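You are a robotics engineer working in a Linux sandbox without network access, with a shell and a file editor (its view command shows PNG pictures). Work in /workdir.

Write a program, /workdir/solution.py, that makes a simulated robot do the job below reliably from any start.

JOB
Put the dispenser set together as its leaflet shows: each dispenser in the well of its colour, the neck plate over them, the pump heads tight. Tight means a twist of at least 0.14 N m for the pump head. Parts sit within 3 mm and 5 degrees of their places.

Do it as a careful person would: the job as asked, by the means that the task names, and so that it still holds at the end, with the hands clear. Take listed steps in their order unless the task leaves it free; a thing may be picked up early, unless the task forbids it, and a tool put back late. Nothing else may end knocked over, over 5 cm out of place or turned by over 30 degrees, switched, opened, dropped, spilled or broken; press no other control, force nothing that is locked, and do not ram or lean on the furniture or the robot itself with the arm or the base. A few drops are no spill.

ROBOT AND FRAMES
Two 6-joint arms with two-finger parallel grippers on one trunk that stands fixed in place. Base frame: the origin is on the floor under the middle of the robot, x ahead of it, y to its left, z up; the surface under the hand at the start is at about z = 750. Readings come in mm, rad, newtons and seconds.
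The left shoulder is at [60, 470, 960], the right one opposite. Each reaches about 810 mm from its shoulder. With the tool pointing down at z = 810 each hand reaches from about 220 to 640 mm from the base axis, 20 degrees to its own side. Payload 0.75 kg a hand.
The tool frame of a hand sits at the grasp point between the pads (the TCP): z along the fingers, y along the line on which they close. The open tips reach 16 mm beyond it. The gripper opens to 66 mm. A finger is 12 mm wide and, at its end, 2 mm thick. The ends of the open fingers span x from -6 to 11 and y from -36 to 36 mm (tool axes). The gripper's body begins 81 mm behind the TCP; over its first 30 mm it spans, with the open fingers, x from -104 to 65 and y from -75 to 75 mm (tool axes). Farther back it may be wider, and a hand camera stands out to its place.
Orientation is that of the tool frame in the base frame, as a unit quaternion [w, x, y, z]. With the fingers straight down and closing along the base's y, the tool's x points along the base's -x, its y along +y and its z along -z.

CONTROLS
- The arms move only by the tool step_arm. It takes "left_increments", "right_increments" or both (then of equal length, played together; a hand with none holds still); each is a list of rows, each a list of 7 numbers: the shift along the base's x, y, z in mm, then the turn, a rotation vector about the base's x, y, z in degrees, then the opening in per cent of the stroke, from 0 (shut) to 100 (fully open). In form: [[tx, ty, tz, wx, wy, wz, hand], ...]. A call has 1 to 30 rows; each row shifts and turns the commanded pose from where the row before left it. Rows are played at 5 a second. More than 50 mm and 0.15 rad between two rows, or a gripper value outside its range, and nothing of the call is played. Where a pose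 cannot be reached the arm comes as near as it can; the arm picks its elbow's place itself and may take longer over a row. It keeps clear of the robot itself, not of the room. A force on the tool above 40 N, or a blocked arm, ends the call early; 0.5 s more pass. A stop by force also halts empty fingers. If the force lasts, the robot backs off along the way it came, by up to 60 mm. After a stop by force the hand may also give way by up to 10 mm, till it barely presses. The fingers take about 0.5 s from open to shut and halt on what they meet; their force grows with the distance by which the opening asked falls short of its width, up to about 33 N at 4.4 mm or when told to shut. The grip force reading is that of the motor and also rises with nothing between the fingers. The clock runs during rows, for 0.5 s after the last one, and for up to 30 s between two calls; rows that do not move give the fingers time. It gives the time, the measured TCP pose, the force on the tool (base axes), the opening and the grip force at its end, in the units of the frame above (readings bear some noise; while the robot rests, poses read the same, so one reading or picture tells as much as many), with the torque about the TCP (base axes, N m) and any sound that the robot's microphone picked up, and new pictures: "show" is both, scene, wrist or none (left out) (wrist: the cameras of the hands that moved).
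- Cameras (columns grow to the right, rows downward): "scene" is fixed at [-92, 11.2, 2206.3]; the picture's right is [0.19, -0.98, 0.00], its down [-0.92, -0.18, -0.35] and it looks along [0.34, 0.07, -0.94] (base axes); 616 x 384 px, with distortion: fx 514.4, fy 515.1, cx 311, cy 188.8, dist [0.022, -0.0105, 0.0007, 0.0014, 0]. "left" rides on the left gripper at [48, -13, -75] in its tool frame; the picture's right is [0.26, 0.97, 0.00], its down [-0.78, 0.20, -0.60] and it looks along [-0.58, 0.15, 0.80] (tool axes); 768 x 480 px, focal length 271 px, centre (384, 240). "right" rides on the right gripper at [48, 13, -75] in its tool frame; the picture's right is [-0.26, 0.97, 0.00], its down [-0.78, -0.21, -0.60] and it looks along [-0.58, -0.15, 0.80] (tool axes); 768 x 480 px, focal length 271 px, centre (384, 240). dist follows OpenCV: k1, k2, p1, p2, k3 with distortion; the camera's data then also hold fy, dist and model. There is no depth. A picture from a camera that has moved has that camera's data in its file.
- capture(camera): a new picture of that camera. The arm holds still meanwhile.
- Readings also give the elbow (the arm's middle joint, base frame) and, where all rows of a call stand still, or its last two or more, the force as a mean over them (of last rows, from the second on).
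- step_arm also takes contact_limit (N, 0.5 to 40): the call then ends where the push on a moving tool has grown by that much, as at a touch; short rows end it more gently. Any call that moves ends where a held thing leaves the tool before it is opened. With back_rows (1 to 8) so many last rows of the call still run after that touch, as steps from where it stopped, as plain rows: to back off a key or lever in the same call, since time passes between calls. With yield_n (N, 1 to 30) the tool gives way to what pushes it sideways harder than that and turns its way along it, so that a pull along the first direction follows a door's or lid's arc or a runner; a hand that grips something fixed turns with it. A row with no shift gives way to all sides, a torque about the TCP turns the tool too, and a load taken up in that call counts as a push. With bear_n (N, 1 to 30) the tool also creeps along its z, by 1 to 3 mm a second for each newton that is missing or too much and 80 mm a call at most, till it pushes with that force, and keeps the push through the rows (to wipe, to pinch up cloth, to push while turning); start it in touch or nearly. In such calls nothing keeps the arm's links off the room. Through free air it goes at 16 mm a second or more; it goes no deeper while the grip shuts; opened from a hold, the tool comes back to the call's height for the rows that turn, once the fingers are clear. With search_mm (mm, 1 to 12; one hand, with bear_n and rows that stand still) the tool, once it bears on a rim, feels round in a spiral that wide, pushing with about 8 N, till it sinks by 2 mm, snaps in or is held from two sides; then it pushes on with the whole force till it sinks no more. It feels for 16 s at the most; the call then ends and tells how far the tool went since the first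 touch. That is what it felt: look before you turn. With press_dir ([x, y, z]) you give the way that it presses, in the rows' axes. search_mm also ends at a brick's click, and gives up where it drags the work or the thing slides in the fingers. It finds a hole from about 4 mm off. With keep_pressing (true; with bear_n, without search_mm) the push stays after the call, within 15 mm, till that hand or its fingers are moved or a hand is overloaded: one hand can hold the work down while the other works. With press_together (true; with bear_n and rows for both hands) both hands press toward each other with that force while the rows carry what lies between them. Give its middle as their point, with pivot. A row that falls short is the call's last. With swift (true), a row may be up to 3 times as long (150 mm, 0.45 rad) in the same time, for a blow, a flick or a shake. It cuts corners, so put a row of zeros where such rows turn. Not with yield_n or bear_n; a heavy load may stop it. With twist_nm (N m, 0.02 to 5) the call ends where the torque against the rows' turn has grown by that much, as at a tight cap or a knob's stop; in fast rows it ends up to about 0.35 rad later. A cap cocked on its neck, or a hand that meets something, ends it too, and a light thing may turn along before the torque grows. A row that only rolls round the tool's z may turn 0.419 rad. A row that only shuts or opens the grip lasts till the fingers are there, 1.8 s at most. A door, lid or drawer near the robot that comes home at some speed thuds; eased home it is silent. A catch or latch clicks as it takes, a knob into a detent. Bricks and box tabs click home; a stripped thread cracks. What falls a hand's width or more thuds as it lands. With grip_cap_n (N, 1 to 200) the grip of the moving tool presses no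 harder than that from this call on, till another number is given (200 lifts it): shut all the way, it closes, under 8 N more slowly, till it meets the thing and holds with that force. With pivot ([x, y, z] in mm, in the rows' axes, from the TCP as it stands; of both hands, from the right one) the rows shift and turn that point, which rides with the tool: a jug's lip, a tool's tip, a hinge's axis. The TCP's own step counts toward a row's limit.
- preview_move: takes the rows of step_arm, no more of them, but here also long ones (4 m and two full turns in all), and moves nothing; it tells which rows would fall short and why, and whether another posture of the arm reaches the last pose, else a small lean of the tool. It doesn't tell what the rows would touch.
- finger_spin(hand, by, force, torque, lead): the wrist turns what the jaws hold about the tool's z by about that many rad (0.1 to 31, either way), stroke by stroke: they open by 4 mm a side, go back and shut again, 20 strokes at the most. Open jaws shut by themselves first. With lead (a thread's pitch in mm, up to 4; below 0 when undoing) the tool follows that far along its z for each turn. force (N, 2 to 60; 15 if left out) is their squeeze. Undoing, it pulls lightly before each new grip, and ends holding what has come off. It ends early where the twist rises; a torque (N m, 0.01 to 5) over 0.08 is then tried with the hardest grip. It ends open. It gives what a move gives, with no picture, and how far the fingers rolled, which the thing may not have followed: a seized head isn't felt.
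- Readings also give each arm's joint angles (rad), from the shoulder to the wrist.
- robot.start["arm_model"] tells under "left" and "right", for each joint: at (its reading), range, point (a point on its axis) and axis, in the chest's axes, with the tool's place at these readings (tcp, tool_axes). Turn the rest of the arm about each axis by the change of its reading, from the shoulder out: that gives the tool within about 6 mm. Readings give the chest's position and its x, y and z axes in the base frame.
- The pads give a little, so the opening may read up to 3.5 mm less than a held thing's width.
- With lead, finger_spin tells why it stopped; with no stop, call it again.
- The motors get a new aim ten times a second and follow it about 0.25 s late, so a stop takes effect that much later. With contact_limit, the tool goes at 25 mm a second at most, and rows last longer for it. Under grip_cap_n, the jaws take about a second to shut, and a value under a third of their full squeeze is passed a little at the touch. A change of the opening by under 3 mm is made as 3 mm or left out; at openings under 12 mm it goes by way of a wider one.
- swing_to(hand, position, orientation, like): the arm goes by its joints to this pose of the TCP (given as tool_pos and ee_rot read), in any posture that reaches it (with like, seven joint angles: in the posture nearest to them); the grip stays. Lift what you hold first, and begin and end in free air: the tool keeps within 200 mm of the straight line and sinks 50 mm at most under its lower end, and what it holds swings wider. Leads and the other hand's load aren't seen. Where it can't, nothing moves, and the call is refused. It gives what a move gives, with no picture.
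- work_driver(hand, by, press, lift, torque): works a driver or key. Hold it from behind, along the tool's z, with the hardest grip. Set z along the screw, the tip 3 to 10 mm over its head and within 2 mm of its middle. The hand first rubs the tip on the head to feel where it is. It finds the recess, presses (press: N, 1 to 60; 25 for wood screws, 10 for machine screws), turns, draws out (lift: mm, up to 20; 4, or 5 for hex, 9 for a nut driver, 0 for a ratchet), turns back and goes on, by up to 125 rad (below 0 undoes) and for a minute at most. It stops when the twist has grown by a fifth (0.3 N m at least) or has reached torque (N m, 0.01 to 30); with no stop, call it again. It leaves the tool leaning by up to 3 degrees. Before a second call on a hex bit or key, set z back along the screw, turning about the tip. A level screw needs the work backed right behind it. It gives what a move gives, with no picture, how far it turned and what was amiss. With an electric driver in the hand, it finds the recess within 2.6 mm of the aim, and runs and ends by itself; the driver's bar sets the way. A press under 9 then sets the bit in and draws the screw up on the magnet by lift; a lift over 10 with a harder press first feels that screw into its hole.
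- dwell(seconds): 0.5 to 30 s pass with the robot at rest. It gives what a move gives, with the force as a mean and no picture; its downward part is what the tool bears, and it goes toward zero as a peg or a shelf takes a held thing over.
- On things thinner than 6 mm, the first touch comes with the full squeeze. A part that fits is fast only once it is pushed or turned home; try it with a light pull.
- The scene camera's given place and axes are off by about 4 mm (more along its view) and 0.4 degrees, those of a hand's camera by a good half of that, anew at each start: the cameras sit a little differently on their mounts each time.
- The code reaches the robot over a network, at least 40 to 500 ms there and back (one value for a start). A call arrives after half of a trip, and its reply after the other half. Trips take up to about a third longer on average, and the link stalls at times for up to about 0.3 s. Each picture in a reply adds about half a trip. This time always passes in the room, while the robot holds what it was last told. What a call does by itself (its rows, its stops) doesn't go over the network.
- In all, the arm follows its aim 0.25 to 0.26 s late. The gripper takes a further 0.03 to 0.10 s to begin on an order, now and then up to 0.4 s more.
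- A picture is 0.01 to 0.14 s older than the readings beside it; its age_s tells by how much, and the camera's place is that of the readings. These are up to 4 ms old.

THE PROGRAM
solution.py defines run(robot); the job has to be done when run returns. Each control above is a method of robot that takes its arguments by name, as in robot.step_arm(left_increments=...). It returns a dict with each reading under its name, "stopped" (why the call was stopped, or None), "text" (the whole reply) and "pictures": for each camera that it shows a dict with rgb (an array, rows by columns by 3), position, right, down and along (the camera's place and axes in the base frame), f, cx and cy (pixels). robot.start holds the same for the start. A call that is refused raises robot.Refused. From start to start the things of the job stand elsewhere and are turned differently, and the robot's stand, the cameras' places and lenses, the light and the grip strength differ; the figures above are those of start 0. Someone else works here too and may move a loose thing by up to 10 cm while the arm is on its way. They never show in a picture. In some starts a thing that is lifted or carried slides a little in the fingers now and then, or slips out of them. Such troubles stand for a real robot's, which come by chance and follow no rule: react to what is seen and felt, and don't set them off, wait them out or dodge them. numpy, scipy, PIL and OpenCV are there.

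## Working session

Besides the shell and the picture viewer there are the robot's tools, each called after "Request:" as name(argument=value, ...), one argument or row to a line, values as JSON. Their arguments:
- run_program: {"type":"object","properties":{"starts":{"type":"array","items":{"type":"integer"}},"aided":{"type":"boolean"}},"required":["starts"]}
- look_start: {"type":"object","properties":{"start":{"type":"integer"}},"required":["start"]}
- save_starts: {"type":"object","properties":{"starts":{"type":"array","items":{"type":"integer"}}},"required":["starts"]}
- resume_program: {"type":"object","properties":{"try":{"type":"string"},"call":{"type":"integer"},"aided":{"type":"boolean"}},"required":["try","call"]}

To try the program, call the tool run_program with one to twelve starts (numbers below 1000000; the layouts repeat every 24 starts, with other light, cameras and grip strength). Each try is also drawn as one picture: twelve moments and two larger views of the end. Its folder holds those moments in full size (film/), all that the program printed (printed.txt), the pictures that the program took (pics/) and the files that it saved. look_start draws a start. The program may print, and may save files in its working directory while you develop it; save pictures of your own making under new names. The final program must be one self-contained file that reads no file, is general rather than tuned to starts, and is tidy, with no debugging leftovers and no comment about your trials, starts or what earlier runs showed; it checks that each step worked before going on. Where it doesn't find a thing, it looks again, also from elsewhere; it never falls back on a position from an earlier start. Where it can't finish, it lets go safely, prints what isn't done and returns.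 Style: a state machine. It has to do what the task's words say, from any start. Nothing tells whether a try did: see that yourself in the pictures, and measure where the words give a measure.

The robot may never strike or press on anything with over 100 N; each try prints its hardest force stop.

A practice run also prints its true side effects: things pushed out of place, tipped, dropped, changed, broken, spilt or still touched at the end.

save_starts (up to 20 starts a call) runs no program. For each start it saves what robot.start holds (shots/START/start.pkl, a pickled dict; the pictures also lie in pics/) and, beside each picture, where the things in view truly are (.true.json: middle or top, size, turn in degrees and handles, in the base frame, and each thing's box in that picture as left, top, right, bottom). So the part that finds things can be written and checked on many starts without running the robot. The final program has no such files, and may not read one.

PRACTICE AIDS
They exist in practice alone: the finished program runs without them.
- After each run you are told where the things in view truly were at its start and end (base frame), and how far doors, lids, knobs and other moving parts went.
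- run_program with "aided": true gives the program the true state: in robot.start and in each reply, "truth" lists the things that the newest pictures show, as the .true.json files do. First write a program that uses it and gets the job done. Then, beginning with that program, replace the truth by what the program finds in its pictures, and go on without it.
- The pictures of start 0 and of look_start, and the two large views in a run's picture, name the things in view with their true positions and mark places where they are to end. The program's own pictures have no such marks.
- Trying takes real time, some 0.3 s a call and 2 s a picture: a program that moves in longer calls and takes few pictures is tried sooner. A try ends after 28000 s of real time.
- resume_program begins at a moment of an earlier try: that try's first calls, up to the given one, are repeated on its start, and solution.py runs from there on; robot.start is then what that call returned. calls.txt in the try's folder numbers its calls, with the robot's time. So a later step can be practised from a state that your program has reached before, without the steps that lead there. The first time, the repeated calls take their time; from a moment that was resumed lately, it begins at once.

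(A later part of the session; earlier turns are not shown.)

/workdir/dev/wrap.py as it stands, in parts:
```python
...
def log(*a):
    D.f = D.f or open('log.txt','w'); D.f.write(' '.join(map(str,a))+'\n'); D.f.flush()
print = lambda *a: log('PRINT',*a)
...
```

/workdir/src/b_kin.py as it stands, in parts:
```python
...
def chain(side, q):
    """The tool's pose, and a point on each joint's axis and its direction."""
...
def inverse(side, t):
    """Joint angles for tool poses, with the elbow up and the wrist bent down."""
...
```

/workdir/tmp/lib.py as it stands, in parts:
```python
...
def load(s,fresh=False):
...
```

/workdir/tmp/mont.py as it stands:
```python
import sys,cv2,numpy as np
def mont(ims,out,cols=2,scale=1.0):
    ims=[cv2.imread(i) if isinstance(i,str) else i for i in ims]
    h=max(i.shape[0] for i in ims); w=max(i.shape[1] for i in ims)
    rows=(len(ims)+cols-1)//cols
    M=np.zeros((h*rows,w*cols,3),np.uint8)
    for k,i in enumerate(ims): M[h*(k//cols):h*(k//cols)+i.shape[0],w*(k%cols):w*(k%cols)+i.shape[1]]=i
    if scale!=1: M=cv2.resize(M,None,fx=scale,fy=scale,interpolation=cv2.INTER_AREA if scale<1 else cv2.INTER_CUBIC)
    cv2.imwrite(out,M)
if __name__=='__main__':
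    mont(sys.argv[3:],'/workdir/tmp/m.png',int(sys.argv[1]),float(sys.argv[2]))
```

```bash
cd /workdir && cat src/l_job.py dev/wrap.py; cat tmp/lib2.py tmp/st.py tmp/ed.py
```

```text
# ------------------------------------------------------- the state machine

State = enum.Enum("State", "SURVEY CHOOSE PICK LIFT CARRY LOWER RELEASE SLIDE SETTLE SCREW CHECK "
                           "RECOVER LOOK_AGAIN PUT_BACK GIVE_UP END")

TIGHT_TWIST, LASTING_TWIST = 0.2, 0.16  # N m over the twist of turning freely
MOST_SETBACKS, MOST_STATES, MOST_ATTEMPTS = 14, 220, 3


class Job:
    """Each state is a method that does one step, checks it and names the next state."""

    def __init__(self, robot):
        self.robot, self.room, calibration = robot, Room(), Calibration()
        self.arms = [Arm(robot, side, calibration, self.room) for side in SIDES]
        self.arms[0].other, self.arms[1].other = self.arms[::-1]
        self.eyes = Eyes(self.arms, self.room, calibration)
        self.planner = Planner(self.arms, self.room)
        self.move = self.taken_at = self.pump = None
        self.tight, self.setbacks, self.attempts = set(), 0, 0

    def run(self, state=State.SURVEY):
        for count in itertools.count():
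            if state is State.END:
                return
            if count > MOST_STATES or self.setbacks > MOST_SETBACKS:
                state = State.GIVE_UP
            try:
                state = getattr(self, state.name.lower())()
            except (Setback, self.robot.Refused) as trouble:
                print(f"{state.name}: {trouble}")
                self.setbacks += 3 if state in (State.SURVEY, State.LOOK_AGAIN) else 1
                state = State.END if state is State.GIVE_UP else State.RECOVER

    def glance(self):
        return [arm.look() for arm in self.arms]

    def survey(self):
        self.eyes.take_stock(self.eyes.survey(self.glance()))
        return State.CHOOSE

    def choose(self):
        room = self.room
        if any(arm.load for arm in self.arms):
            return State.LIFT if self.attempts < MOST_ATTEMPTS else State.PUT_BACK
        for self.pump in room.pumps:
            if room.on_neck(self.pump) and self.pump not in self.tight:
                find_nozzle(self.pump, self.eyes.inspect(self.screwer(), self.pump), room.known(self.pump))
                return State.SCREW if room.sits(self.pump) else State.SETTLE
        if not room.loose():
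            return State.CHECK
        self.move, self.attempts = self.planner.next_move(), 0
        return State.PICK

    def pick(self):
        move, arm, part = self.move, self.move.arm, self.move.part
        views = self.eyes.inspect(arm, part)
        if norm(part.place - move.origin[:3, 3]) > 4:
            return State.CHOOSE
        arm.asked_opening = move.opening
        arm.travel(backed(part.pose @ inv(move.hold), APPROACH))
        view = arm.look()
        self.eyes.confirm(part, view)
        self.eyes.keep_track(views + [view], part)
        if arm.glide(part.pose @ inv(move.hold)) > 5:
            raise Setback(f"the hand did not get to the {part.name}")
        arm.take(part, move.width)
        self.taken_at = arm.tool
        return State.SLIDE if part is self.room.caddy else State.LIFT

    def lift(self):
        arm = self.move.arm
        self.attempts += 1
        arm.lift()
        self.eyes.measure_hold(arm, [arm.look()])
        move = self.planner.with_load(self.move)
        self.move = move or self.move
        return State.CARRY if move else State.PUT_BACK

    def over_goal(self, rise):
        return shifted(self.move.goal, rise * Z) @ inv(self.move.arm.hold)

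    def stops(self):
        return self.move.part.STOPS if self.move.seating else (15.0,)

    def carry(self):
        """Brings the load over its goal, and the other hand's camera to where it sees it go down."""
        arm, part, stops = self.move.arm, self.move.part, self.stops()
        arm.other.park()
        arm.travel(self.over_goal(stops[0] + RUN_UP))
        arm.claims = [self.over_goal(0), backed(self.over_goal(0), APPROACH)]
        low = self.over_goal(stops[-1])
        sights = apply(low @ arm.hold, part.balls[abs(part.balls[:, 2] - part.TIP) < 20][::3, :3])
        self.eyes.examine(arm.other, sights, self.room.known(part) + arm_bodies(arm.side, low, arm.opening),
                          [(low @ arm.mount)[:3, 3]], margin=45)
        return State.LOWER

    def lower(self):
        arm, part = self.move.arm, self.move.part
        for rise in self.stops():
            for _ in range(3):
                if arm.glide(self.over_goal(rise + RUN_UP), tolerance=2) > 8:
                    raise Setback(f"the {part.name} met something over its place")
                views = self.glance()
                self.eyes.measure_hold(arm, views)
                if self.move.seating:
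                    self.move = self.move._replace(goal=self.eyes.sight_seat(part, self.move.goal, views))
                if norm(arm.miss(self.over_goal(rise + RUN_UP))[0]) < 4:
                    break
            arm.glide(self.over_goal(rise), tolerance=0.9)
        if arm.glide(self.over_goal(2.5 if self.move.seating else 1.5), stride=8, tolerance=1.4) > 10:
            raise Setback(f"the {part.name} did not go down into its place")
        return State.RELEASE

    def release(self):
        """Lets go; a pump head whose collar has caught on the neck's rim is first shoved to and fro."""
        room, arm, part = self.room, self.move.arm, self.move.part
        if room.on_neck(part):
            arm.grip(Pump.COLLAR + 6)
            arm.load = None
            for _ in range(3):
                if self.eyes.refit(part, self.glance(), freedom(2, 3, 4)) and room.sits(part):
                    break
                arm.jiggle(Pump.COLLAR)
            arm.grip(Pump.COLLAR + RELEASE)
        arm.let_go()
        views = self.glance()
        if self.eyes.refit(part, views, freedom(4, 4)):
            self.eyes.keep_track(views)
        else:
            self.eyes.inspect(arm, part)
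        return State.CHOOSE

    def slide(self):
        arm, caddy = self.move.arm, self.room.caddy
        arm.load = None
        left = arm.glide(shifted(self.move.goal, Z) @ inv(arm.hold), stride=10, tolerance=3)
        self.room.move_assembly(shifted(arm.tool @ arm.hold, -Z))
        arm.let_go()
        self.eyes.inspect(arm, caddy)
        if left > 8:
            raise Setback("the set did not slide all the way")
        return State.CHOOSE

    def screwer(self):
        return min(self.arms, key=lambda arm: stretch(arm.side, self.pump.place))

    def straddle_collar(self):
        arm = self.screwer()
        tool = self.planner.screwing_grasp(arm, self.pump)
        arm.asked_opening = Pump.COLLAR + 13
        arm.travel(backed(tool, 45))
        self.eyes.confirm(self.pump, arm.look())
        if arm.glide(tool, tolerance=0.9) > 5:
            raise Setback("the hand did not get to the pump head's collar")
        return arm

    def settle(self):
        arm = self.straddle_collar()
        arm.grip(Pump.COLLAR + 6)
        arm.jiggle(Pump.COLLAR)
        arm.let_go()
        self.setbacks += 0.5
        return State.CHOOSE

    def screw(self):
        pump, twists = self.pump, []
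        for _ in range(7):
            arm, extra = self.straddle_collar(), np.zeros(1)
            arm.take(pump, Pump.COLLAR)
            while pump not in self.tight and arm.joints[5] < HIGHEST[5] - 0.22:
                twists.append(arm.roll(min(0.36 if extra[-1] < 0.08 else 0.12, HIGHEST[5] - 0.12 - arm.joints[5])))
                extra = twists[-3:] - np.clip(np.median(twists[:8]), 0, 0.06)
                if extra[-1] > TIGHT_TWIST or (len(extra) == 3 and extra.min() > LASTING_TWIST):
                    self.tight.add(pump)
            arm.roll(-0.02)
            arm.let_go()
            if pump in self.tight:
                return State.CHOOSE
        raise Setback("the pump head did not get tight")

    def check(self):
        for arm in self.arms:
            self.eyes.keep_track(self.eyes.inspect(arm, self.room.plate), self.room.caddy)
        if self.undone():
            self.tight = set(filter(self.room.sits, self.tight))
            raise Setback("; ".join(self.undone()))
        for arm in self.arms:
            arm.park()
        print("The dispenser set is put together.")
        return State.END

    def recover(self):
        """Brings the hands clear; a part that is being carried stays in the fingers."""
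        for arm in self.arms:
            arm.claims = []
            if arm.holding() and arm.load not in self.room.assembly():
                arm.withdraw()
            elif arm.asked_opening < FULL_OPENING:
                arm.let_go()
        return State.SURVEY if self.eyes.cloud is None else State.LOOK_AGAIN

    def look_again(self):
        self.room.unsure = True
        for arm in self.arms:
            arm.withdraw()
        self.eyes.take_stock(self.eyes.tour_board())
        return State.CHOOSE

    def put_back(self):
        arm = self.move.arm
        arm.other.park()
        arm.travel(shifted(self.taken_at, 30 * Z))
        arm.glide(self.taken_at, stride=6, tolerance=1.5)
        arm.let_go()
        self.setbacks += 1
        return State.LOOK_AGAIN

    def undone(self):
        return ([f"a {part.name} is not in its place" for part in self.room.pieces if not self.room.sits(part)]
                + ["a pump head is not tight" for pump in self.room.pumps if pump not in self.tight])

    def give_up(self):
        print("Not done: " + "; ".join(self.undone() or ["the last check"]))
        if any(arm.holding() for arm in self.arms):
            self.put_back()
        for arm in self.arms:
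            if arm.asked_opening < FULL_OPENING:
                arm.let_go()
            arm.park()
        return State.END


def run(robot):
    Job(robot).run()


# ======== DEV wrapper: logs, snapshots
import pickle, time, traceback, os, sys
np.set_printoptions(precision=1, suppress=True, linewidth=220)
class D: f=None; calls=0; truth={}; job=None; views=[]; servo=[]; n=0; off=np.zeros(3); t0=time.time(); sim=0; crops=[]
def log(*a):
    D.f = D.f or open('log.txt','w'); D.f.write(' '.join(map(str,a))+'\n'); D.f.flush()
print = lambda *a: log('PRINT',*a)
NAME={'work board':'work board','caddy':'dispenser caddy','teal dispenser':'shampoo dispenser','orange dispenser':'shower gel dispenser','purple dispenser':'body lotion dispenser','neck plate':'neck plate','pump head':'pump head'}
def terr(p):
    c=apply(p.pose,[4.5,0,0] if p.name=='pump head' else [0,0,27] if p.name=='work board' else [0,0,0])-D.off
    L=D.truth.get(NAME.get(p.name))
    if not L: return ''
    t=min(L,key=lambda t:norm(c-t['centre'])); return f"err{c-t['centre']} tilt {angle(p.pose[:3,2],Z)/DEG:.1f}/{t['tilt']} z{t['centre'][2]}"
class Bot:
    def __init__(s,r): s.r=r; s.start=r.start; s.Refused=r.Refused
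    def __getstate__(s): return {}
    def seen(s,r):
        D.calls+=1; D.sim=r.get('time_s',D.sim); by={}
        for t in r.get('truth') or []: by.setdefault(t['name'],[]).append(t)
        D.truth.update(by)
        if r.get('stopped') or any(not l.startswith(('left_','right_','chest','time','taken','left joints','right joints','hardest','stops so')) for l in r['text'].strip().split('\n')): log('  STOP',D.calls,r.get('stopped'),' | '.join(l for l in r['text'].split('\n') if not l.startswith(('left_','right_','chest','time','left joints','right joints','hardest','stops so')))[:400])
        for k in r:
            if 'sound' in k or 'heard' in k: log('  SOUND',D.calls,k,r[k])
        return r
    def step_arm(s,**k): return s.seen(s.r.step_arm(**k))
    def capture(s,**k): return s.seen(s.r.capture(**k))
def hook(cls,name,after=None,before=None):
    f=getattr(cls,name)
    def g(self,*a,**k):
        c=before(self,*a,**k) if before else None
        r=f(self,*a,**k)
        if after: after(self,r,c,*a,**k)
        return r
    setattr(cls,name,g)
def crop(v,p,txt):
    im=(255*(v.rgb[...,::-1]/255.)**.6).astype('u1'); c=v.project(p.place); k=float(np.clip(norm(v.eye-p.place)*100/(norm(p.extent)*v.f),.5,3))
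    if p.name=='neck': c=v.project(apply(p.pose,58*Z)); k=norm(v.eye-apply(p.pose,58*Z))*4/v.f
    im=cv2.warpAffine(im,np.float32([[k,0,130-k*c[0]],[0,k,110-k*c[1]]]),(260,220))
    P,_=p.outline(v.eye); P=P[v.sees(P,D.job.room.known(*[q for q in D.job.room.parts if q.name==p.name]))&~p.hides(P,v.eye,-.2)]
    for u in (v.project(P)-c)*k+[130,110]: cv2.circle(im,tuple(np.round(u).clip(-999,999).astype(int).tolist()),0,(0,255,0),-1)
    cv2.putText(im,txt,(2,12),0,.4,(0,0,255)); return im
def flush():
    for i in range(0,len(D.crops),30):
        L=D.crops[i:i+30]; L=L+[L[0]*0]*(-len(L)%6); cv2.imwrite(f'fits{i//30}.jpg',np.vstack([np.hstack(L[j:j+6]) for j in range(0,len(L),6)]))
    pickle.dump(D.servo,open('servo.pkl','wb'))
def enter(name):
    def b(job):
        log(f'== {name} call {D.calls} sim {D.sim} real {time.time()-D.t0:.0f} cpu {time.process_time():.0f}')
        if name!='survey':
            cal=job.eyes.calibration; keep=cal.views,cal.features,cal.links,job.room.terrain.field; cal.views,cal.features,cal.links,job.room.terrain.field=[],[],[],None
            pickle.dump((name,job,D.off,D.calls),open(f'snap{D.calls}.pkl','wb')); cal.views,cal.features,cal.links,job.room.terrain.field=keep
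    return b
for st in State:
    if st.name!='END': hook(Job,st.name.lower(),before=enter(st.name.lower()))
_fit=fit
def fit(part,views,*a,**k):
    p0=part.pose; q=_fit(part,views,*a,**k); who=sys._getframe(1).f_code.co_name
    if who=='best_fit': who=sys._getframe(2).f_code.co_name
    if who!='search':
        g=gap(p0,part.pose); main=who!='refit' or (D.job.move and D.job.move.part.name==part.name and D.job.move.part.pose is not None and norm(D.job.move.part.place-part.place)<30)
        if main or q<.58 or size(g)>2.5: log(f'   fit {who} {part.name} n{len(views)} q{q:.2f} d{g[:3]}{g[3:]/DEG}',terr(part))
        if main or q<.55: D.crops+=[crop(v,part,f'{D.calls} {who} {q:.2f}') for v in views[:2]]
    return q
def lm(m):
    if not m: return 'None'
    a,b=m.origin@inv(m.hold),m.goal@inv(m.hold)
    return f'{m.arm.side} {m.part.name} merit {m.merit:.0f} w{m.width:.0f}/{m.opening:.0f} from {m.origin[:3,3]} tilt {angle(a[:3,2],-Z)/DEG:.0f} to {m.goal[:3,3]} tilt {angle(b[:3,2],-Z)/DEG:.0f} at {inv(m.hold)[:3,3]}'
hook(Planner,'next_move',lambda s,r,c: log('  plan',s.margin,lm(r)))
hook(Planner,'with_load',lambda s,r,c,*a: log('  replan',s.margin,lm(r)))
hook(Arm,'glide',lambda s,r,c,t,**k: log(f'   glide {s.side[0]} {c[2]:.0f}mm to {t[:3,3]} calls {D.calls-c[0]} left {r:.1f} dF {s.force-c[1]} o{s.opening:.1f} #{D.calls}'),lambda s,t,**k:(D.calls,s.force,size(gap(s.tool,t))))
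hook(Arm,'play',lambda s,r,c,*a,**k: D.servo.append((D.calls,s.side,(a[0][-1],s.lead),s.read,s.force,s.torque,s.opening,s.load and s.load.name,sys._getframe(2).f_code.co_name)))
hook(Arm,'roll',lambda s,r,c,t: D.f.write(f' {r*100:.0f}'))
def stock(s,r,c,views):
    if 'dispenser caddy' in D.truth and not D.off.any(): D.off=s.room.caddy.place-D.truth['dispenser caddy'][0]['centre']
    log('  stock doubt',round(s.calibration.doubt,2),'off',D.off,getattr(s,'label_merit',0))
    for p in s.room.known(): log('   ',p.name,p.place,terr(p))
def dump(s,views):
    if os.path.exists('/workdir/tmp/DUMP'):
        V=[copy.copy(v) for v in views]
        for v in V: v.rgb=cv2.imencode('.png',v.rgb)[1]; v.clear=cv2.imencode('.png',v.clear)[1]
        pickle.dump((V,s.cloud,[p.pose for p in s.room.parts]),open(f'stock{D.calls}.pkl','wb'))
hook(Eyes,'take_stock',stock,dump)
_v=Arm.view
def _view(s,p):
    v=_v(s,p); v.call=D.calls; return v
Arm.view=_view
import types
_m=types.ModuleType('sol'); sys.modules['sol']=_m
for _k,_c in list(globals().items()):
    if isinstance(_c,type) and _c.__module__==Job.__module__ and _c is not Job: _c.__module__='sol'; setattr(_m,_k,_c)
Job.__module__=Move.__module__='sol'; _m.Job=Job; _m.Move=Move
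def restore(path,bot=None):
    name,job,D.off,D.calls=pickle.load(open(path,'rb')); job.robot=bot
    for a in job.arms: a.robot=bot; a.__dict__.setdefault('lead',np.eye(6)[1]); a.__dict__.setdefault('goal',a.read)
    job.room.terrain.build(job.eyes.cloud,job.room.board,[]); D.job=job
    return name,job
def run(robot):
    bot=Bot(robot)
    try:
        if robot.start['time_s']>1:
            name,job=restore(open('/workdir/tmp/RESUME').read().strip(),bot); job.run(State[name.upper()])
        else:
            D.job=Job(bot); D.job.run()
    except Exception: log(traceback.format_exc())
    log(f'== END call {D.calls} sim {D.sim} real {time.time()-D.t0:.0f} cpu {time.process_time():.0f}'); flush()
import glob,sys
for m in sorted(glob.glob('/workdir/src/*.py'))+['/workdir/dev/wrap.py']: exec(compile(open(m).read(),m,'exec'))
del print
D.f=sys.stdout
sys.path.insert(0,'/workdir/tmp')
from mont import mont
def snaps(run): return sorted(glob.glob(f'/workdir/runs/{run}*/snap*.pkl'),key=lambda f:int(f.split('snap')[1][:-4]))
def stockviews(f):
    V,cloud,P=pickle.load(open(f,'rb'))
    for v in V: v.rgb=cv2.imdecode(v.rgb,-1); v.clear=cv2.imdecode(v.clear,-1)
    return V,cloud,P
import glob,sys,re,itertools
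for r in sorted(glob.glob(f'/workdir/runs/{sys.argv[1]}*')):
    out=[];call=0
    for l in open(r+'/log.txt'):
        m=re.search(r'== (\w+) call (\d+)',l)
        if m:
            call=m[2]
            if m[1] in('screw','settle','put_back','slide'): out.append((m[1],call))
            if m[1]=='END': end=l.strip()[7:]
        elif l.startswith('  plan'): w=l.split(); out.append((w[2][0]+':'+w[3][:3],call))
        elif 'PRINT' in l: out.append(('!'+l.split('PRINT ')[1].strip().replace('the ','').replace(' dispenser','')[:56].split('; ')[0],call))
        elif 'Error' in l: out.append(('!'+l.strip()[:90],call))
        elif 'STOP' in l:
            t=re.sub(r'hardest press.*','',l.split('STOP ')[1]).strip().split(' ',1)
            if t[1]!='None': out.append(('#'+t[1].replace('None ','')[:50],t[0]))
    S=[]
    for k,g in itertools.groupby(out,key=lambda o:o[0]):
        g=list(g); S.append((f'[{k}@{g[0][1]}]' if k[0] in '!#' else k)+(f'x{len(g)}' if len(g)>1 else ''))
    print(r.split('start')[1],end,'\n  ',' '.join(S)[:int(sys.argv[2]) if len(sys.argv)>2 else 520])
def sub(f,a,b):
    f='/workdir/'+f; s=open(f).read(); assert s.count(a)==1,(f,a,s.count(a)); open(f,'w').write(s.replace(a,b))
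def cut(f,a,b,new):
    f='/workdir/'+f; s=open(f).read(); i=s.index(a); j=s.index(b,i+1) if b else len(s); open(f,'w').write(s[:i]+new+s[j:])
```

```bash
cd /workdir && python3 tmp/st.py 027 900; ls runs | tail -15; ls runs/027_start48 | head -20; du -sh runs
```

```text
48 call 584 sim 1181.9 real 1708 cpu 146 
   [#the left upper arm leant on something, up to 26 N@7] [#stopped in row 3 (left hand): the arm was blocked @9] [!SURVEY: left arm was stopped: stopped in row 3 (left han@0] [#the left upper arm leant on something, up to 29 N @12] l:pur r:pur [!LOWER: purple did not go down into its place@201] l:ora [!LOWER: orange did not go down into its place@321] l:tea l:pum l:nec [!LOWER: caddy is not where it was@552] [!LOOK_AGAIN: no free way for arm@555]x3 [!Not done: a neck plate is not in its place@556] put_back
49 call 1172 sim 2827.2 real 3038 cpu 256 
   l:pur l:orax3 l:tea r:nec l:pum r:cad slide [!SLIDE: set did not slide all way@484] r:cad slide [!SLIDE: set did not slide all way@566] r:cad slide [!SLIDE: set did not slide all way@645] r:cad slide [!SLIDE: set did not slide all way@723] r:cad slide [!SLIDE: set did not slide all way@794] r:cad slide [!SLIDE: set did not slide all way@875] r:cad slide [!SLIDE: set did not slide all way@951] r:cad slide [!SLIDE: caddy is not where it was@1034] [!LOOK_AGAIN: a caddy was not found@1050]x3 [!Not done: a teal is not in its place@1171]
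50 call 906 sim 2083.7 real 2621 cpu 208 
   l:pur [!LOWER: purple did not go down into its place@140] l:ora l:tea [!LOWER: teal did not go down into its place@315]x2 l:nec r:pum screw [!SCREW: hand did not get to pump head's collar@610] screw [!SCREW: fingers did not close on pump head@705] [!LOOK_AGAIN: a caddy was not found@754]x4 [!Not done: a teal is not in its place@905]
51 call 1037 sim 2845.1 real 3088 cpu 204 
   l:pur l:ora l:tea [!LIFT: teal does not lie in fingers as it should@246]x3 put_back [#stopped in row 3 (left hand): the held thing left @370] [!PUT_BACK: left arm was stopped: stopped in row 3 (left h@364] l:tea l:nec [!PICK: neck plate is not where it was@477] l:nec [!PICK: neck plate has been moved@528] l:nec [!PICK: neck plate is not where it was@582] l:nec [!PICK: neck plate is not where it was@633] l:nec [!PICK: neck plate is not where it was@678] l:nec [!PICK: neck plate is not where it was@724] l:nec [#stopped in row 7 (left hand): the held thing left @793] [!CARRY: left arm was stopped: stopped in row 7 (left hand@791] l:nec [!LOWER: neck plate did not go down into its place@865] l:cad slide [!SLIDE: caddy is not where it was@967] [!LOOK_AGAIN: a teal was not found@994] [!Not done: a teal is not in its place@1036]
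52 call 554 sim 1369.0 real 1805 cpu 163 
   l:pur [!LOWER: purple did not go down into its place@137] l:ora l:tea [!LOWER: teal did not go down into its place@318] [#stopped in row 13 (left hand): the held thing left@379] [!CARRY: left arm was stopped: stopped in row 13 (left han@377] [!LOOK_AGAIN: a teal was not found@387]x4 [!Not done: a teal is not in its place@553]
53 call 1291 sim 2754.3 real 3437 cpu 196 
   l:pur l:ora [!LOWER: orange did not go down into its place@199] l:tea [!LOWER: teal did not go down into its place@326] l:pum r:nec l:pum screw r:pum screw r:pum l:pum screw [!SCREW: hand did not get to pump head's collar@1003] screw [!CHECK: a neck plate is not in its place@1158] screwx2 [!The set is put together.@1277]
54 call 626 sim 1924.8 real 1973 cpu 183 
   l:pur [!LOWER: purple did not go down into its place@140] l:ora [!CHOOSE: no part can be moved safely@278]x2 [!LOOK_AGAIN: a teal was not found@321]x2 [!CHOOSE: no part can be moved safely@435]x6 [!Not done: a teal is not in its place@625]
55 call 1690 sim 3675.2 real 4743 cpu 283 
   l:pur [!LOWER: purple did not go down into its place@143] l:ora [!LOWER: orange did not go down into its place@272] l:tea l:nec l:cadx2 slide [!SLIDE: set did not slide all way@490] l:cad slide [!SLIDE: set did not slide all way@570] l:cad [!PICK: no free way for arm@629] l:cad slide [!SLIDE: set did not slide all way@702] l:cad slide [!SLIDE: set did not slide all way@781] l:cad slide r:pum screw r:pum screw r:pum l:pum r:pum screw [!CHECK: a pump head is not in its place@1487] screw [#left hand out of reach, approached as far as the a@1555] l:ora [!LIFT: orange does not lie in fingers as it should@1579] [!LOOK_AGAIN: a teal was not found@1590]x2 [!Not done: a teal is not in its place@1665] put_back
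56 call 784 sim 2220.6 real 2521 cpu 189 
   [#the left upper arm leant on something, up to 28 N@5] [#stopped in row 3 (left hand): the arm was blocked @7] [!SURVEY: left arm was stopped: stopped in row 3 (left han@0] [#the left upper arm leant on something, up to 27 N @10] r:pur l:tea [!LOWER: teal did not go down into its place@200]x2 [!LOWER: teal met something over its place@342] put_back l:tea [!CHOOSE: no part can be moved safely@508]x8 [!Not done: a orange is not in its place@783]
57 call 1127 sim 3062.1 real 3561 cpu 224 
   l:tea l:ora l:pur l:pum l:nec [!PICK: neck plate is not where it was@330] l:nec [!LOWER: neck plate does not lie in fingers as it should@407] [!LIFT: neck plate does not lie in fingers as it should@444]x2 put_back l:nec [!LOWER: neck plate does not lie in fingers as it should@617]x2 [!LIFT: neck plate does not lie in fingers as it should@712] put_back l:nec [!LIFT: neck plate does not lie in fingers as it should@828] [!LOWER: neck plate does not lie in fingers as it should@895]x2 put_back l:nec [!PICK: neck plate is not where it was@1056] l:nec [!PICK: neck plate is not where it was@1111] [!Not done: a neck plate is not in its place@1120]
58 call 826 sim 2059.9 real 2529 cpu 176 
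   [!SURVEY: a neck plate was not found@0] [!LOOK_AGAIN: a neck plate was not found@121] l:pur [!PICK: purple is not where it was@201] l:pur [!LOWER: purple did not go down into its place@286]x3 put_back l:pur [!LOWER: purple did not go down into its place@554]x2 l:ora [!LOWER: caddy is not where it was@737] [!CHOOSE: no part can be moved safely@824] [!Not done: a teal is not in its place@824]
59 call 790 sim 2259.6 real 2398 cpu 192 
   l:pur l:ora [!LOWER: orange did not go down into its place@190] [!CHOOSE: no part can be moved safely@285]x14 [!Not done: a teal is not in its place@789]
024_start29
025_start29
026_start29
027_start48
027_start49
027_start50
027_start51
027_start52
027_start53
027_start54
027_start55
027_start56
027_start57
027_start58
027_start59
calls.txt
film
film.png
fits0.jpg
fits1.jpg
fits10.jpg
fits11.jpg
fits2.jpg
fits3.jpg
fits4.jpg
fits5.jpg
fits6.jpg
fits7.jpg
fits8.jpg
fits9.jpg
log.txt
pics
printed.txt
servo.pkl
snap123.pkl
5.0G	runs
```

```bash
cd /workdir && df -h . | tail -1; grep -v "hardest" runs/027_start48/log.txt | head -12 | cut -c1-300; cat > tmp/a1.py <<'E'
exec(open('/workdir/tmp/lib2.py').read())
for r in ('48','56','49'):
    S=pickle.load(open(f'/workdir/runs/027_start{r}/servo.pkl','rb'))
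    for s in S[:11]:
        if s[1]=='left':
            q=inverse(s[1],s[3]); P=chain(s[1],q)[1]
            print(r,s[0],s[1],np.round(q,2).tolist(),'elbow',P[2],'wrist',P[3],'tool',s[3][:3,3],s[4])
E
python3 tmp/a1.py; grep -h "leant" runs/027_start48/log.txt | cut -c1-400
```

```text
/dev/vda        252G  6.4G   75G   8% /
== survey call 0 sim 0 real 0 cpu 1
   glide r 45mm to [ 331.8 -119.2 1075.9] calls 2 left 1.4 dF [-3.  -3.3 -2.5] o66.1 #4
   glide r 2mm to [ 270. -400. 1080.] calls 0 left 1.8 dF [0. 0. 0.] o66.1 #5
   glide r 2mm to [ 270. -400. 1080.] calls 0 left 1.8 dF [0. 0. 0.] o66.1 #5
  STOP 7 None the left upper arm leant on something, up to 26 N
PRINT SURVEY: the left arm was stopped: stopped in row 3 (left hand): the arm was blocked (upper arm on something outside); the commanded pose is now the measured one
== recover call 9 sim 17.4 real 13 cpu 1
== survey call 9 sim 17.4 real 13 cpu 1
   glide l 1mm to [ 270.  400. 1080.] calls 0 left 1.2 dF [0. 0. 0.] o66.1 #29
   glide l 1mm to [ 270.  400. 1080.] calls 0 left 1.2 dF [0. 0. 0.] o66.1 #29
   glide r 4mm to [ 270. -400. 1080.] calls 0 left 3.6 dF [0. 0. 0.] o66.1 #64
   glide r 4mm to [ 270. -400. 1080.] calls 0 left 3.6 dF [0. 0. 0.] o66.1 #64
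48 7 left [-1.57, -0.79, 2.26, 0.57, 1.62, 2.22] elbow [  60.6  641.5 1213.3] wrist [  59.5  343.  1243.7] tool [ 167.   335.1 1075.6] [  3.4 -15.7   2.9]
48 14 left [0.08, -0.22, 1.78, -0.45, 1.62, -2.13] elbow [  51.9  469.3 1265.7] wrist [ 350.8  494.6 1269.7] tool [ 350.4  407.7 1089.9] [-3.5 -0.1 -1.9]
48 17 left [-0.55, 0.17, 1.27, 0.13, 1.5, 2.16] elbow [ 152.8  413.1 1245.8] wrist [ 406.4  257.6 1284.3] tool [ 453.7  259.8 1090.3] [-3.9  2.2 -1. ]
48 20 left [-0.82, 0.36, 1.0, 0.1, 1.62, -1.75] elbow [ 170.4  352.5 1219.9] wrist [ 371.4  138.7 1282.4] tool [ 406.4  129.4 1086. ] [-5.8  5.3 -2.8]
48 22 left [-0.77, -0.18, 1.81, -0.16, 1.02, -2.8] elbow [  63.8  466.3 1265.8] wrist [ 278.9  257.8 1248.4] tool [ 327.4  172.  1074.7] [ 3.5 -3.1  1.9]
48 25 left [-1.3, -0.32, 1.85, 0.14, 1.32, 0.03] elbow [  49.9  506.1 1263.5] wrist [ 130.6  217.4 1276.1] tool [ 172.   169.9 1086.6] [ 1.5 -4.1  1.8]
48 27 left [-0.09, -0.23, 1.82, -0.49, 1.4, 0.57] elbow [  49.8  471.  1265.7] wrist [ 348.4  442.8 1260.9] tool [ 370.4  348.2 1086.4] [-3.4  0.  -2.2]
48 29 left [-0.32, -0.46, 1.95, -0.0, 1.65, -0.33] elbow [ -14.9  495.2 1255.5] wrist [ 268.5  399.9 1279.9] tool [ 269.6  398.9 1080.2] [ 2.9 -0.8  1.4]
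56 5 left [-1.58, -0.79, 2.26, 0.57, 1.62, 2.22] elbow [  60.9  640.3 1214.1] wrist [  59.3  341.7 1243.8] tool [ 167.6  333.4 1076.2] [  2.7 -19.    4.3]
56 12 left [0.08, -0.22, 1.78, -0.45, 1.62, -2.13] elbow [  52.2  469.3 1265.8] wrist [ 351.1  494.7 1268.4] tool [ 350.2  407.2 1088.9] [-4.2  0.7 -2.3]
56 15 left [-0.55, 0.18, 1.26, 0.14, 1.52, 2.16] elbow [ 155.1  411.6 1244.8] wrist [ 408.6  256.1 1283.8] tool [ 453.8  260.  1089.3] [-4.6  3.4 -2.7]
56 18 left [-0.81, 0.37, 0.98, 0.09, 1.65, -1.75] elbow [ 172.2  351.3 1218.6] wrist [ 373.1  138.7 1285. ] tool [ 406.5  130.6 1088.3] [-5.2  5.1 -3.9]
56 20 left [-0.78, -0.18, 1.81, -0.15, 1.01, -2.81] elbow [  63.6  466.5 1265.8] wrist [ 275.9  255.2 1249. ] tool [ 327.   169.1 1076.2] [ 3.6 -4.4  2.7]
56 23 left [-1.3, -0.32, 1.86, 0.14, 1.31, 0.02] elbow [  49.7  507.1 1263.4] wrist [ 130.   218.3 1273.3] tool [ 172.   169.8 1084.2] [ 0.4 -3.3 -0.1]
56 25 left [-0.1, -0.23, 1.82, -0.48, 1.4, 0.58] elbow [  49.2  471.1 1265.7] wrist [ 347.7  441.8 1261.2] tool [ 369.5  347.9 1086.3] [-2.3  0.4 -2.7]
56 27 left [-0.31, -0.46, 1.94, -0.0, 1.65, -0.32] elbow [ -16.6  494.8 1255.1] wrist [ 267.6  402.9 1282.7] tool [ 269.7  401.2 1083. ] [ 2.2 -0.2  1.2]
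49 6 left [-1.6, -0.83, 2.26, 0.58, 1.62, 2.21] elbow [  65.3  652.  1205.8] wrist [  56.6  355.4 1250.1] tool [ 164.8  337.5 1083.2] [ 1.3 -2.2  2.5]
49 8 left [-0.71, -0.05, 1.63, 0.3, 1.36, 2.79] elbow [  94.1  440.7 1262.5] wrist [ 321.6  245.1 1259.5] tool [ 388.8  263.1 1072.3] [-3.2  3.1 -1.7]
49 12 left [-0.93, 0.57, 0.71, 0.4, 1.68, -2.86] elbow [ 185.8  300.7 1181.5] wrist [ 356.7   70.5 1269.8] tool [ 438.6   90.8 1088.8] [-4.8  7.  -3.3]
49 16 left [-1.44, 0.61, 0.73, 0.58, 1.67, 2.01] elbow [  87.9  250.7 1171.4] wrist [ 124.7  -39.3 1238.8] tool [ 235.7  -42.6 1072.8] [-1.5  7.1 -2.6]
49 18 left [-0.94, 0.14, 0.46, 0.14, 1.73, 1.58] elbow [ 118.4  389.4 1249.2] wrist [ 217.6  252.4 1497. ] tool [ 323.9  151.9 1361. ] [ 3.  -4.9  8.5]
49 19 left [-0.42, 0.54, 0.76, -0.39, 1.87, 1.44] elbow [ 247.5  385.9 1186.5] wrist [ 511.   267.8 1267.7] tool [ 474.1  205.5 1081.6] [ 0.4 -0.2  1.6]
49 21 left [-0.34, 0.47, 0.82, -0.27, 2.01, -0.82] elbow [ 237.2  406.7 1201.2] wrist [ 508.6  309.8 1284.4] tool [ 461.3  276.4 1093.3] [ 4.2 -1.9  0. ]
49 23 left [-0.32, -0.45, 1.94, -0.0, 1.65, -0.32] elbow [ -13.4  494.4 1255.9] wrist [ 270.3  400.1 1280.2] tool [ 270.5  399.6 1080.5] [ 3.2 -1.5  3. ]
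  STOP 7 None the left upper arm leant on something, up to 26 N
  STOP 9 stopped in row 3 (left hand): the arm was blocked (upper arm on something outside); the commanded pose is now the measured one the left upper arm leant on something, up to 43 N | hardest press of base, trunk or arm so far: 42 N | stops so far: 1 | stopped in row 3 (left hand): the arm was blocked (upper arm on something outside); the commanded pose is now the measured one
  STOP 12 None the left upper arm leant on something, up to 29 N | hardest press of base, trunk or arm so far: 42 N | stops so far: 1
```

View /workdir/runs/027_start48/film.png

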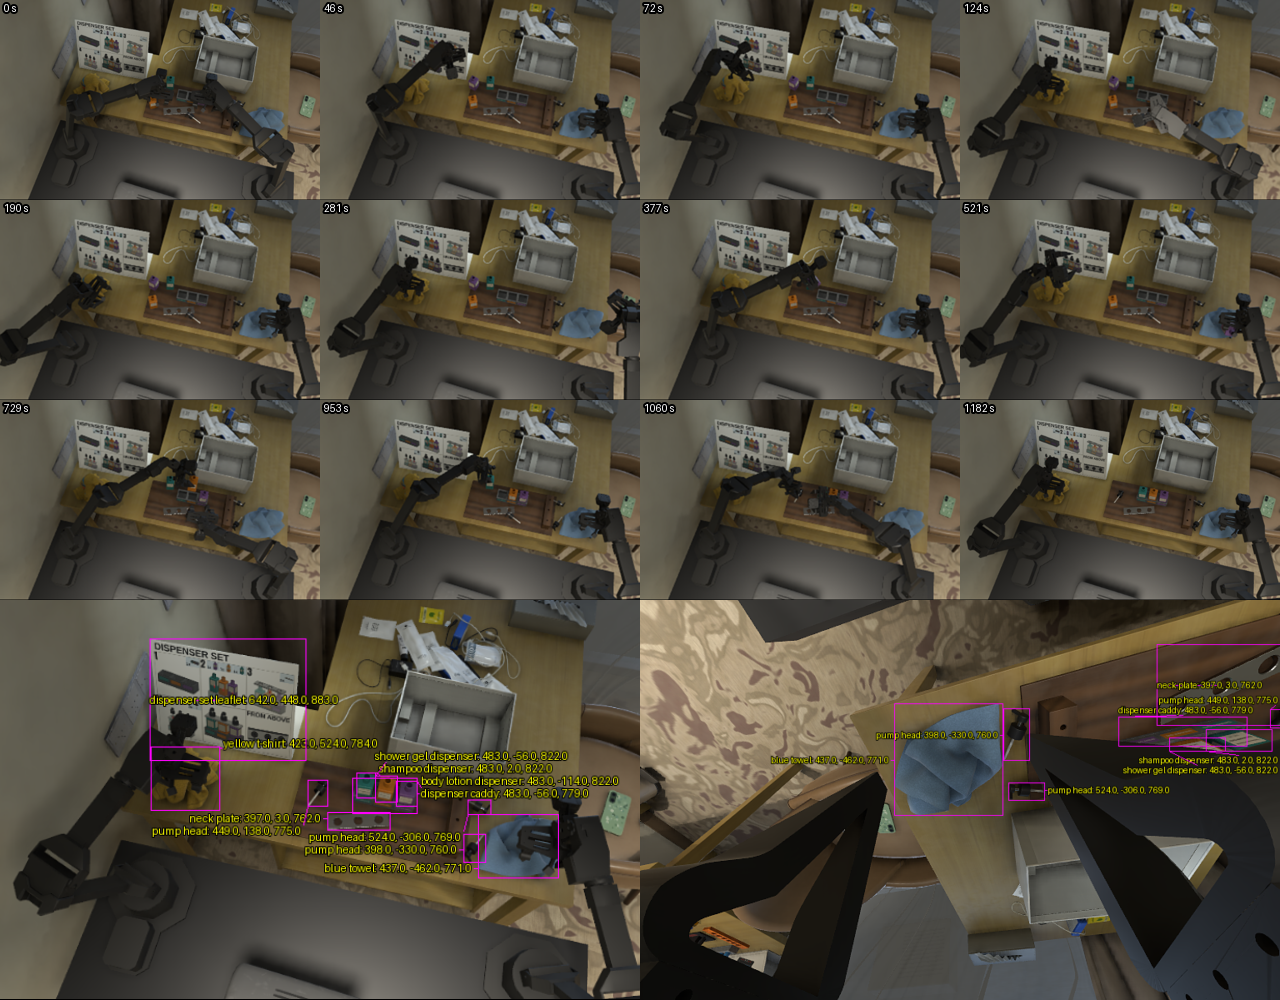

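```bash
cd /workdir && cat > tmp/seg.sh <<'E'
#!/bin/sh
# seg.sh RUN CALL [nstates] : log lines from the state entered at CALL
awk -v c="$2" -v n="${3:-1}" '$1=="==" {if(on&&++k>=n) exit; if($4==c&&!on) on=1} on' /workdir/runs/$1/log.txt | grep -v "None hardest" | cut -c1-${4:-170}
E
chmod +x tmp/seg.sh; tmp/seg.sh 027_start48 201; python3 tmp/sv3.py 027_start48 208-216; tmp/seg.sh 027_start50 140;  python3 tmp/sv3.py 027_start50 146-156; tmp/seg.sh 027_start53 199; cat tmp/sv3.py
```

```text
== lower call 201 sim 469.3 real 831 cpu 100
   glide r 0mm to [ 478.8 -112.1  886.1] calls 0 left 0.5 dF [0. 0. 0.] o43.8 #201
   fit measure_hold purple dispenser n2 q0.65 d[0.4 0.2 0. ][0.1 0.2 0.9] err[ 0.4 -0.4 -0.1] tilt 0.3/1 z871.0
   glide r 9mm to [ 478.6 -113.   877.6] calls 5 left 0.6 dF [-2.  -3.4  0.4] o43.8 #208
   glide r 39mm to [ 478.6 -113.   839.1] calls 3 left 29.5 dF [-2.4 -1.4  1.5] o43.8 #211
PRINT LOWER: the purple dispenser did not go down into its place
208 glide [-1  0  0 -2 -2  2] [ 0  0 -1 -3  0 -3] l2 1.0 [ 477.3 -108.5  882. ] [-2 -3  0]
209 glide [ -1  17   0 -11  -8  20] [  1  13  -1 -15  -7  27] l2 1.0 [ 478.3 -107.6  876.7] [-2 -3  0]
210 glide [-1 20  0 -5 -7  7] [  0  12  -4 -11  -5   0] l2 1.0 [ 479.4 -106.5  872.6] [-7 -7  8]
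211 glide [  3 -11  -5 -10   4   0] [ 1  1 -2  1  2 -7] l2 0.2 [ 479.4 -106.1  872.7] [-5 -5  1]
212 glide [  0 -47   0  23  16 -31] [  0 -18   0  12  14 -14] l2 -1.0 [ 478.9 -107.6  881.1] [ 1  1 -5]
213 glide [  0 -32 -30  47  37 -67] [ -1 -34 -22  51  29 -72] l2 -1.0 [ 479.  -105.9  902.3] [ 0  0 -4]
214 glide [  1 -32 -28  37  48 -54] [  0 -31 -29  39  51 -54] l2 -1.0 [ 479.4 -107.3  924.6] [ 1  0 -6]
215 glide [  0 -31 -30  36  41 -57] [  0 -27 -39  39  48 -59] l2 -1.0 [ 480.2 -106.7  948.1] [ 0  0 -5]
216 glide [  0 -30 -28  31  39 -51] [  0 -34 -18  25  28 -45] l2 -1.0 [ 479.  -107.5  969.9] [ 0  0 -5]
== lower call 140 sim 379.9 real 716 cpu 104
   glide l 2mm to [379.6  47.5 880.2] calls 0 left 2.2 dF [0. 0. 0.] o43.6 #140
   fit measure_hold purple dispenser n2 q0.62 d[ 0.7 -0.1  0. ][-0.1 -0.3 -1.3] err[-0.9  0.6  0.1] tilt 0.4/0 z872.0
   fit measure_hold purple dispenser n2 q0.40 d[-1.1  0.2  1.1][ 0.9  8.4 -0.4] err[-1.6  0.7  0.1] tilt 3.5/0 z872.0
   fit measure_hold purple dispenser n2 q0.28 d[ 2.9 -0.3 -1.7][ 0.8 -1.8 -0.6] err[ 0.3  0.6 -0.5] tilt 10.8/0 z872.0
   fit measure_hold purple dispenser n2 q0.21 d[ 0.5 -1.1  2.2][0.2 0.8 0.1] err[ 1.4 -0.8  0.5] tilt 24.0/0 z872.0
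   fit measure_hold purple dispenser n2 q0.23 d[ 1.9 -1.4  2.3][-0.   1.2  0. ] err[-1.3 -0.4  4.9] tilt 26.3/0 z872.0
   fit measure_hold purple dispenser n2 q0.17 d[ 2.1  0.9 -0.8][ 0.6 -1.6  0.6] err[ 4.8  0.7 -2.9] tilt 41.3/0 z872.0
   fit measure_hold purple dispenser n2 q0.20 d[ 2.4 -1.3 -3.5][-0.2 -3.8 -0.1] err[-1.1 -0.2  1. ] tilt 36.5/0 z872.0
   fit measure_hold purple dispenser n2 q0.38 d[ 1.3 -1.6 -5.8][-0.9  1.  -0. ] err[ -0.3  -0.8 -15.7] tilt 1.2/0 z872.0
   fit measure_hold purple dispenser n2 q0.31 d[-5.   3.3  0.2][ 0.9  4.6 -0.8] err[ -5.5   3.8 -10.7] tilt 7.1/0 z872.0
   fit measure_hold purple dispenser n2 q0.32 d[ 2.7 -0.7  1.6][ 0.4 -1.5  0.9] err[ 0.2  0.2 -7.2] tilt 10.8/0 z872.0
   fit measure_hold purple dispenser n2 q0.25 d[ 1.2  0.2 -6.2][0.3 2.3 0.1] err[  2.1   0.5 -17.9] tilt 22.5/0 z872.0
   fit measure_hold purple dispenser n2 q0.22 d[-0.7 -0.3 -2.1][1.1 2.3 0.6] err[-3.9  0.7 -9.5] tilt 27.7/0 z872.0
   fit measure_hold purple dispenser n2 q0.18 d[ 1.4  2.2 -0.2][ 0.5 -2.8  0.7] err[  4.1   2.1 -12.3] tilt 42.5/0 z872.0
   fit measure_hold purple dispenser n2 q0.21 d[ 2.4 -1.4 -2.5][-0.  -3.8 -0.4] err[-1.2 -0.3 -8. ] tilt 36.5/0 z872.0
   fit measure_hold purple dispenser n2 q0.34 d[-1.5 -2.2 -3.6][-2.1  1.2 -0.3] err[ 3.7 -3.   3.6] tilt 2.1/0 z872.0
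   fit measure_hold purple dispenser n2 q0.35 d[-2.5 -0.6 -1.6][-0.5  3.7 -0.4] err[ 3.8 -1.5  4.6] tilt 8.4/0 z872.0
   fit measure_hold purple dispenser n2 q0.29 d[-1.3  1.2  1.5][-0.6 -3.2  0.8] err[3.  0.6 9.8] tilt 9.0/0 z872.0
   fit measure_hold purple dispenser n2 q0.21 d[ 1.4 -0.8 -2.9][-0.3  0.8 -0.9] err[ 9.2 -2.1  2.5] tilt 24.1/0 z872.0
   fit measure_hold purple dispenser n2 q0.25 d[ 0.2 -2.1 -2.6][ 0.5  2.5 -0.2] err[ 3.9 -2.5  7.3] tilt 27.7/0 z872.0
   fit measure_hold purple dispenser n2 q0.20 d[-1.5  1.1  5.1][ 0.5  0.7 -0.1] err[ 8.  -0.5 10.2] tilt 39.0/0 z872.0
   fit measure_hold purple dispenser n2 q0.22 d[ 2.7 -0.8 -2.1][-0.1 -2.4 -0.5] err[ 6.  -1.2  9.6] tilt 37.9/0 z872.0
   fit measure_hold purple dispenser n2 q0.30 d[ 3.1 -0.2 -1.1][-0.7 -4.2 -0.1] err[-5.4  2.  -8.2] tilt 4.1/0 z872.0
   fit measure_hold purple dispenser n2 q0.25 d[ 2.1 -1.3 -2.8][ 0.2 -1.2 -0.3] err[ -5.2   0.7 -10.8] tilt 13.0/0 z872.0
   fit measure_hold purple dispenser n2 q0.26 d[ 3.3 -0.4 -0.5][ 0.1 -4.   0.5] err[-6.   2.  -6.4] tilt 8.4/0 z872.0
   fit measure_hold purple dispenser n2 q0.27 d[-2.6 -0.5  3.9][ 1.   0.9 -1.1] err[-8.5  1.2 -5. ] tilt 23.7/0 z872.0
   fit measure_hold purple dispenser n2 q0.19 d[ 1.2 -0.7 -2.3][0.5 0.3 0.3] err[-8.9  1.8 -6.7] tilt 25.6/0 z872.0
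   fit measure_hold purple dispenser n2 q0.17 d[ 1.5 -0.8 -2.4][-0.7 -5.3 -0.9] err[ -2.6   0.5 -11.7] tilt 45.1/0 z872.0
   fit measure_hold purple dispenser n2 q0.21 d[-2.3  0.2  1.7][ 1.4  4.4 -1.1] err[-12.7   2.8  -1. ] tilt 44.8/0 z872.0
   glide l 10mm to [378.9  48.5 871.6] calls 4 left 0.9 dF [-0.9  2.5  0.3] o43.6 #146
   glide l 38mm to [378.9  48.5 833.1] calls 4 left 29.5 dF [ 0.5 -4.3  3.2] o43.6 #150
PRINT LOWER: the purple dispenser did not go down into its place
146 glide [ 0  0  0  3  2 -6] [-1 -1  1  7  4 -5] l2 0.9 [377.6  47.6 870.2] [-2  5  0]
147 glide [  4  16   0   8 -15 -15] [ -1  16   1  15  -3 -27] l2 1.0 [377.7  47.7 863.1] [-2  4  1]
148 glide [  4  16   0   6 -15 -10] [  5   5  -2   6 -14  -2] l2 1.0 [379.3  46.1 861.5] [-6 11  8]
149 glide [  1  18  34  55 -30 -70] [  7   5  15  73 -22 -70] l2 1.0 [384.2  45.6 860.3] [-2  4 18]
150 glide [  2 -23 -15  29  19  -4] [-1  0  1  5  0 -6] l2 -0.5 [383.9  45.4 860.3] [-2  0  3]
151 glide [  1 -39   0 -33   9  43] [ -3 -13   1 -31  10  37] l2 -1.0 [381.5  47.1 864.2] [ 2 -4 -5]
152 glide [-3 20  1 -3  2 -3] [  0   0   0   7   0 -16] l2 0.3 [382.   46.8 864.7] [ 1 -3 -1]
153 glide [  0 -64 -15 -63  26  87] [ -1 -42  -4 -64  27  90] l2 -1.0 [380.2  50.  882.4] [ 0 -1 -6]
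154 glide [  1 -49 -31 -58  30  76] [ -1 -55 -31 -62  36  80] l2 -1.0 [381.8  47.1 915.5] [ 1 -3 -4]
155 glide [  1 -34 -26 -52  30  75] [ -1 -35 -18 -50  20  70] l2 -1.0 [380.4  46.3 934.7] [ 1 -1 -5]
156 glide [  2 -33 -42 -53  48  80] [  1 -30 -46 -58  47  85] l2 -1.0 [382.3  45.1 960.3] [ 0  0 -6]
== lower call 199 sim 505.6 real 873 cpu 93
   glide l 1mm to [386.3 -38.1 886.8] calls 0 left 0.4 dF [0. 0. 0.] o43.8 #199
   fit measure_hold orange dispenser n2 q0.73 d[-0.9 -0.5  0.1][ 0.1  0.4 -0.9] err[-0.5  0.2 -0.2] tilt 0.6/1 z872.0
   glide l 10mm to [387.6 -36.7 877.1] calls 4 left 0.2 dF [  9.  -12.4  -2. ] o43.8 #205
   glide l 39mm to [387.6 -36.7 838.6] calls 2 left 40.9 dF [-14.5  20.   -0.4] o43.8 #207
PRINT LOWER: the orange dispenser did not go down into its place
exec(open('tmp/lib2.py').read())
S=pickle.load(open(glob.glob(f'runs/{sys.argv[1]}*')[0]+'/servo.pkl','rb'))
last={}
rng=[tuple(map(int,a.split('-'))) for a in sys.argv[2:]]
for c,sd,(ch,lead),R,F,T,o,load,who in S:
    q=inverse(sd,R)
    if any(a<=c<=b for a,b in rng): print(c,who[:5],np.round(ch*1e3).astype(int),np.round((q-last[sd])*1e3).astype(int),'l2 %.1f'%lead[1],R[:3,3],np.round(F).astype(int))
    last[sd]=q
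```

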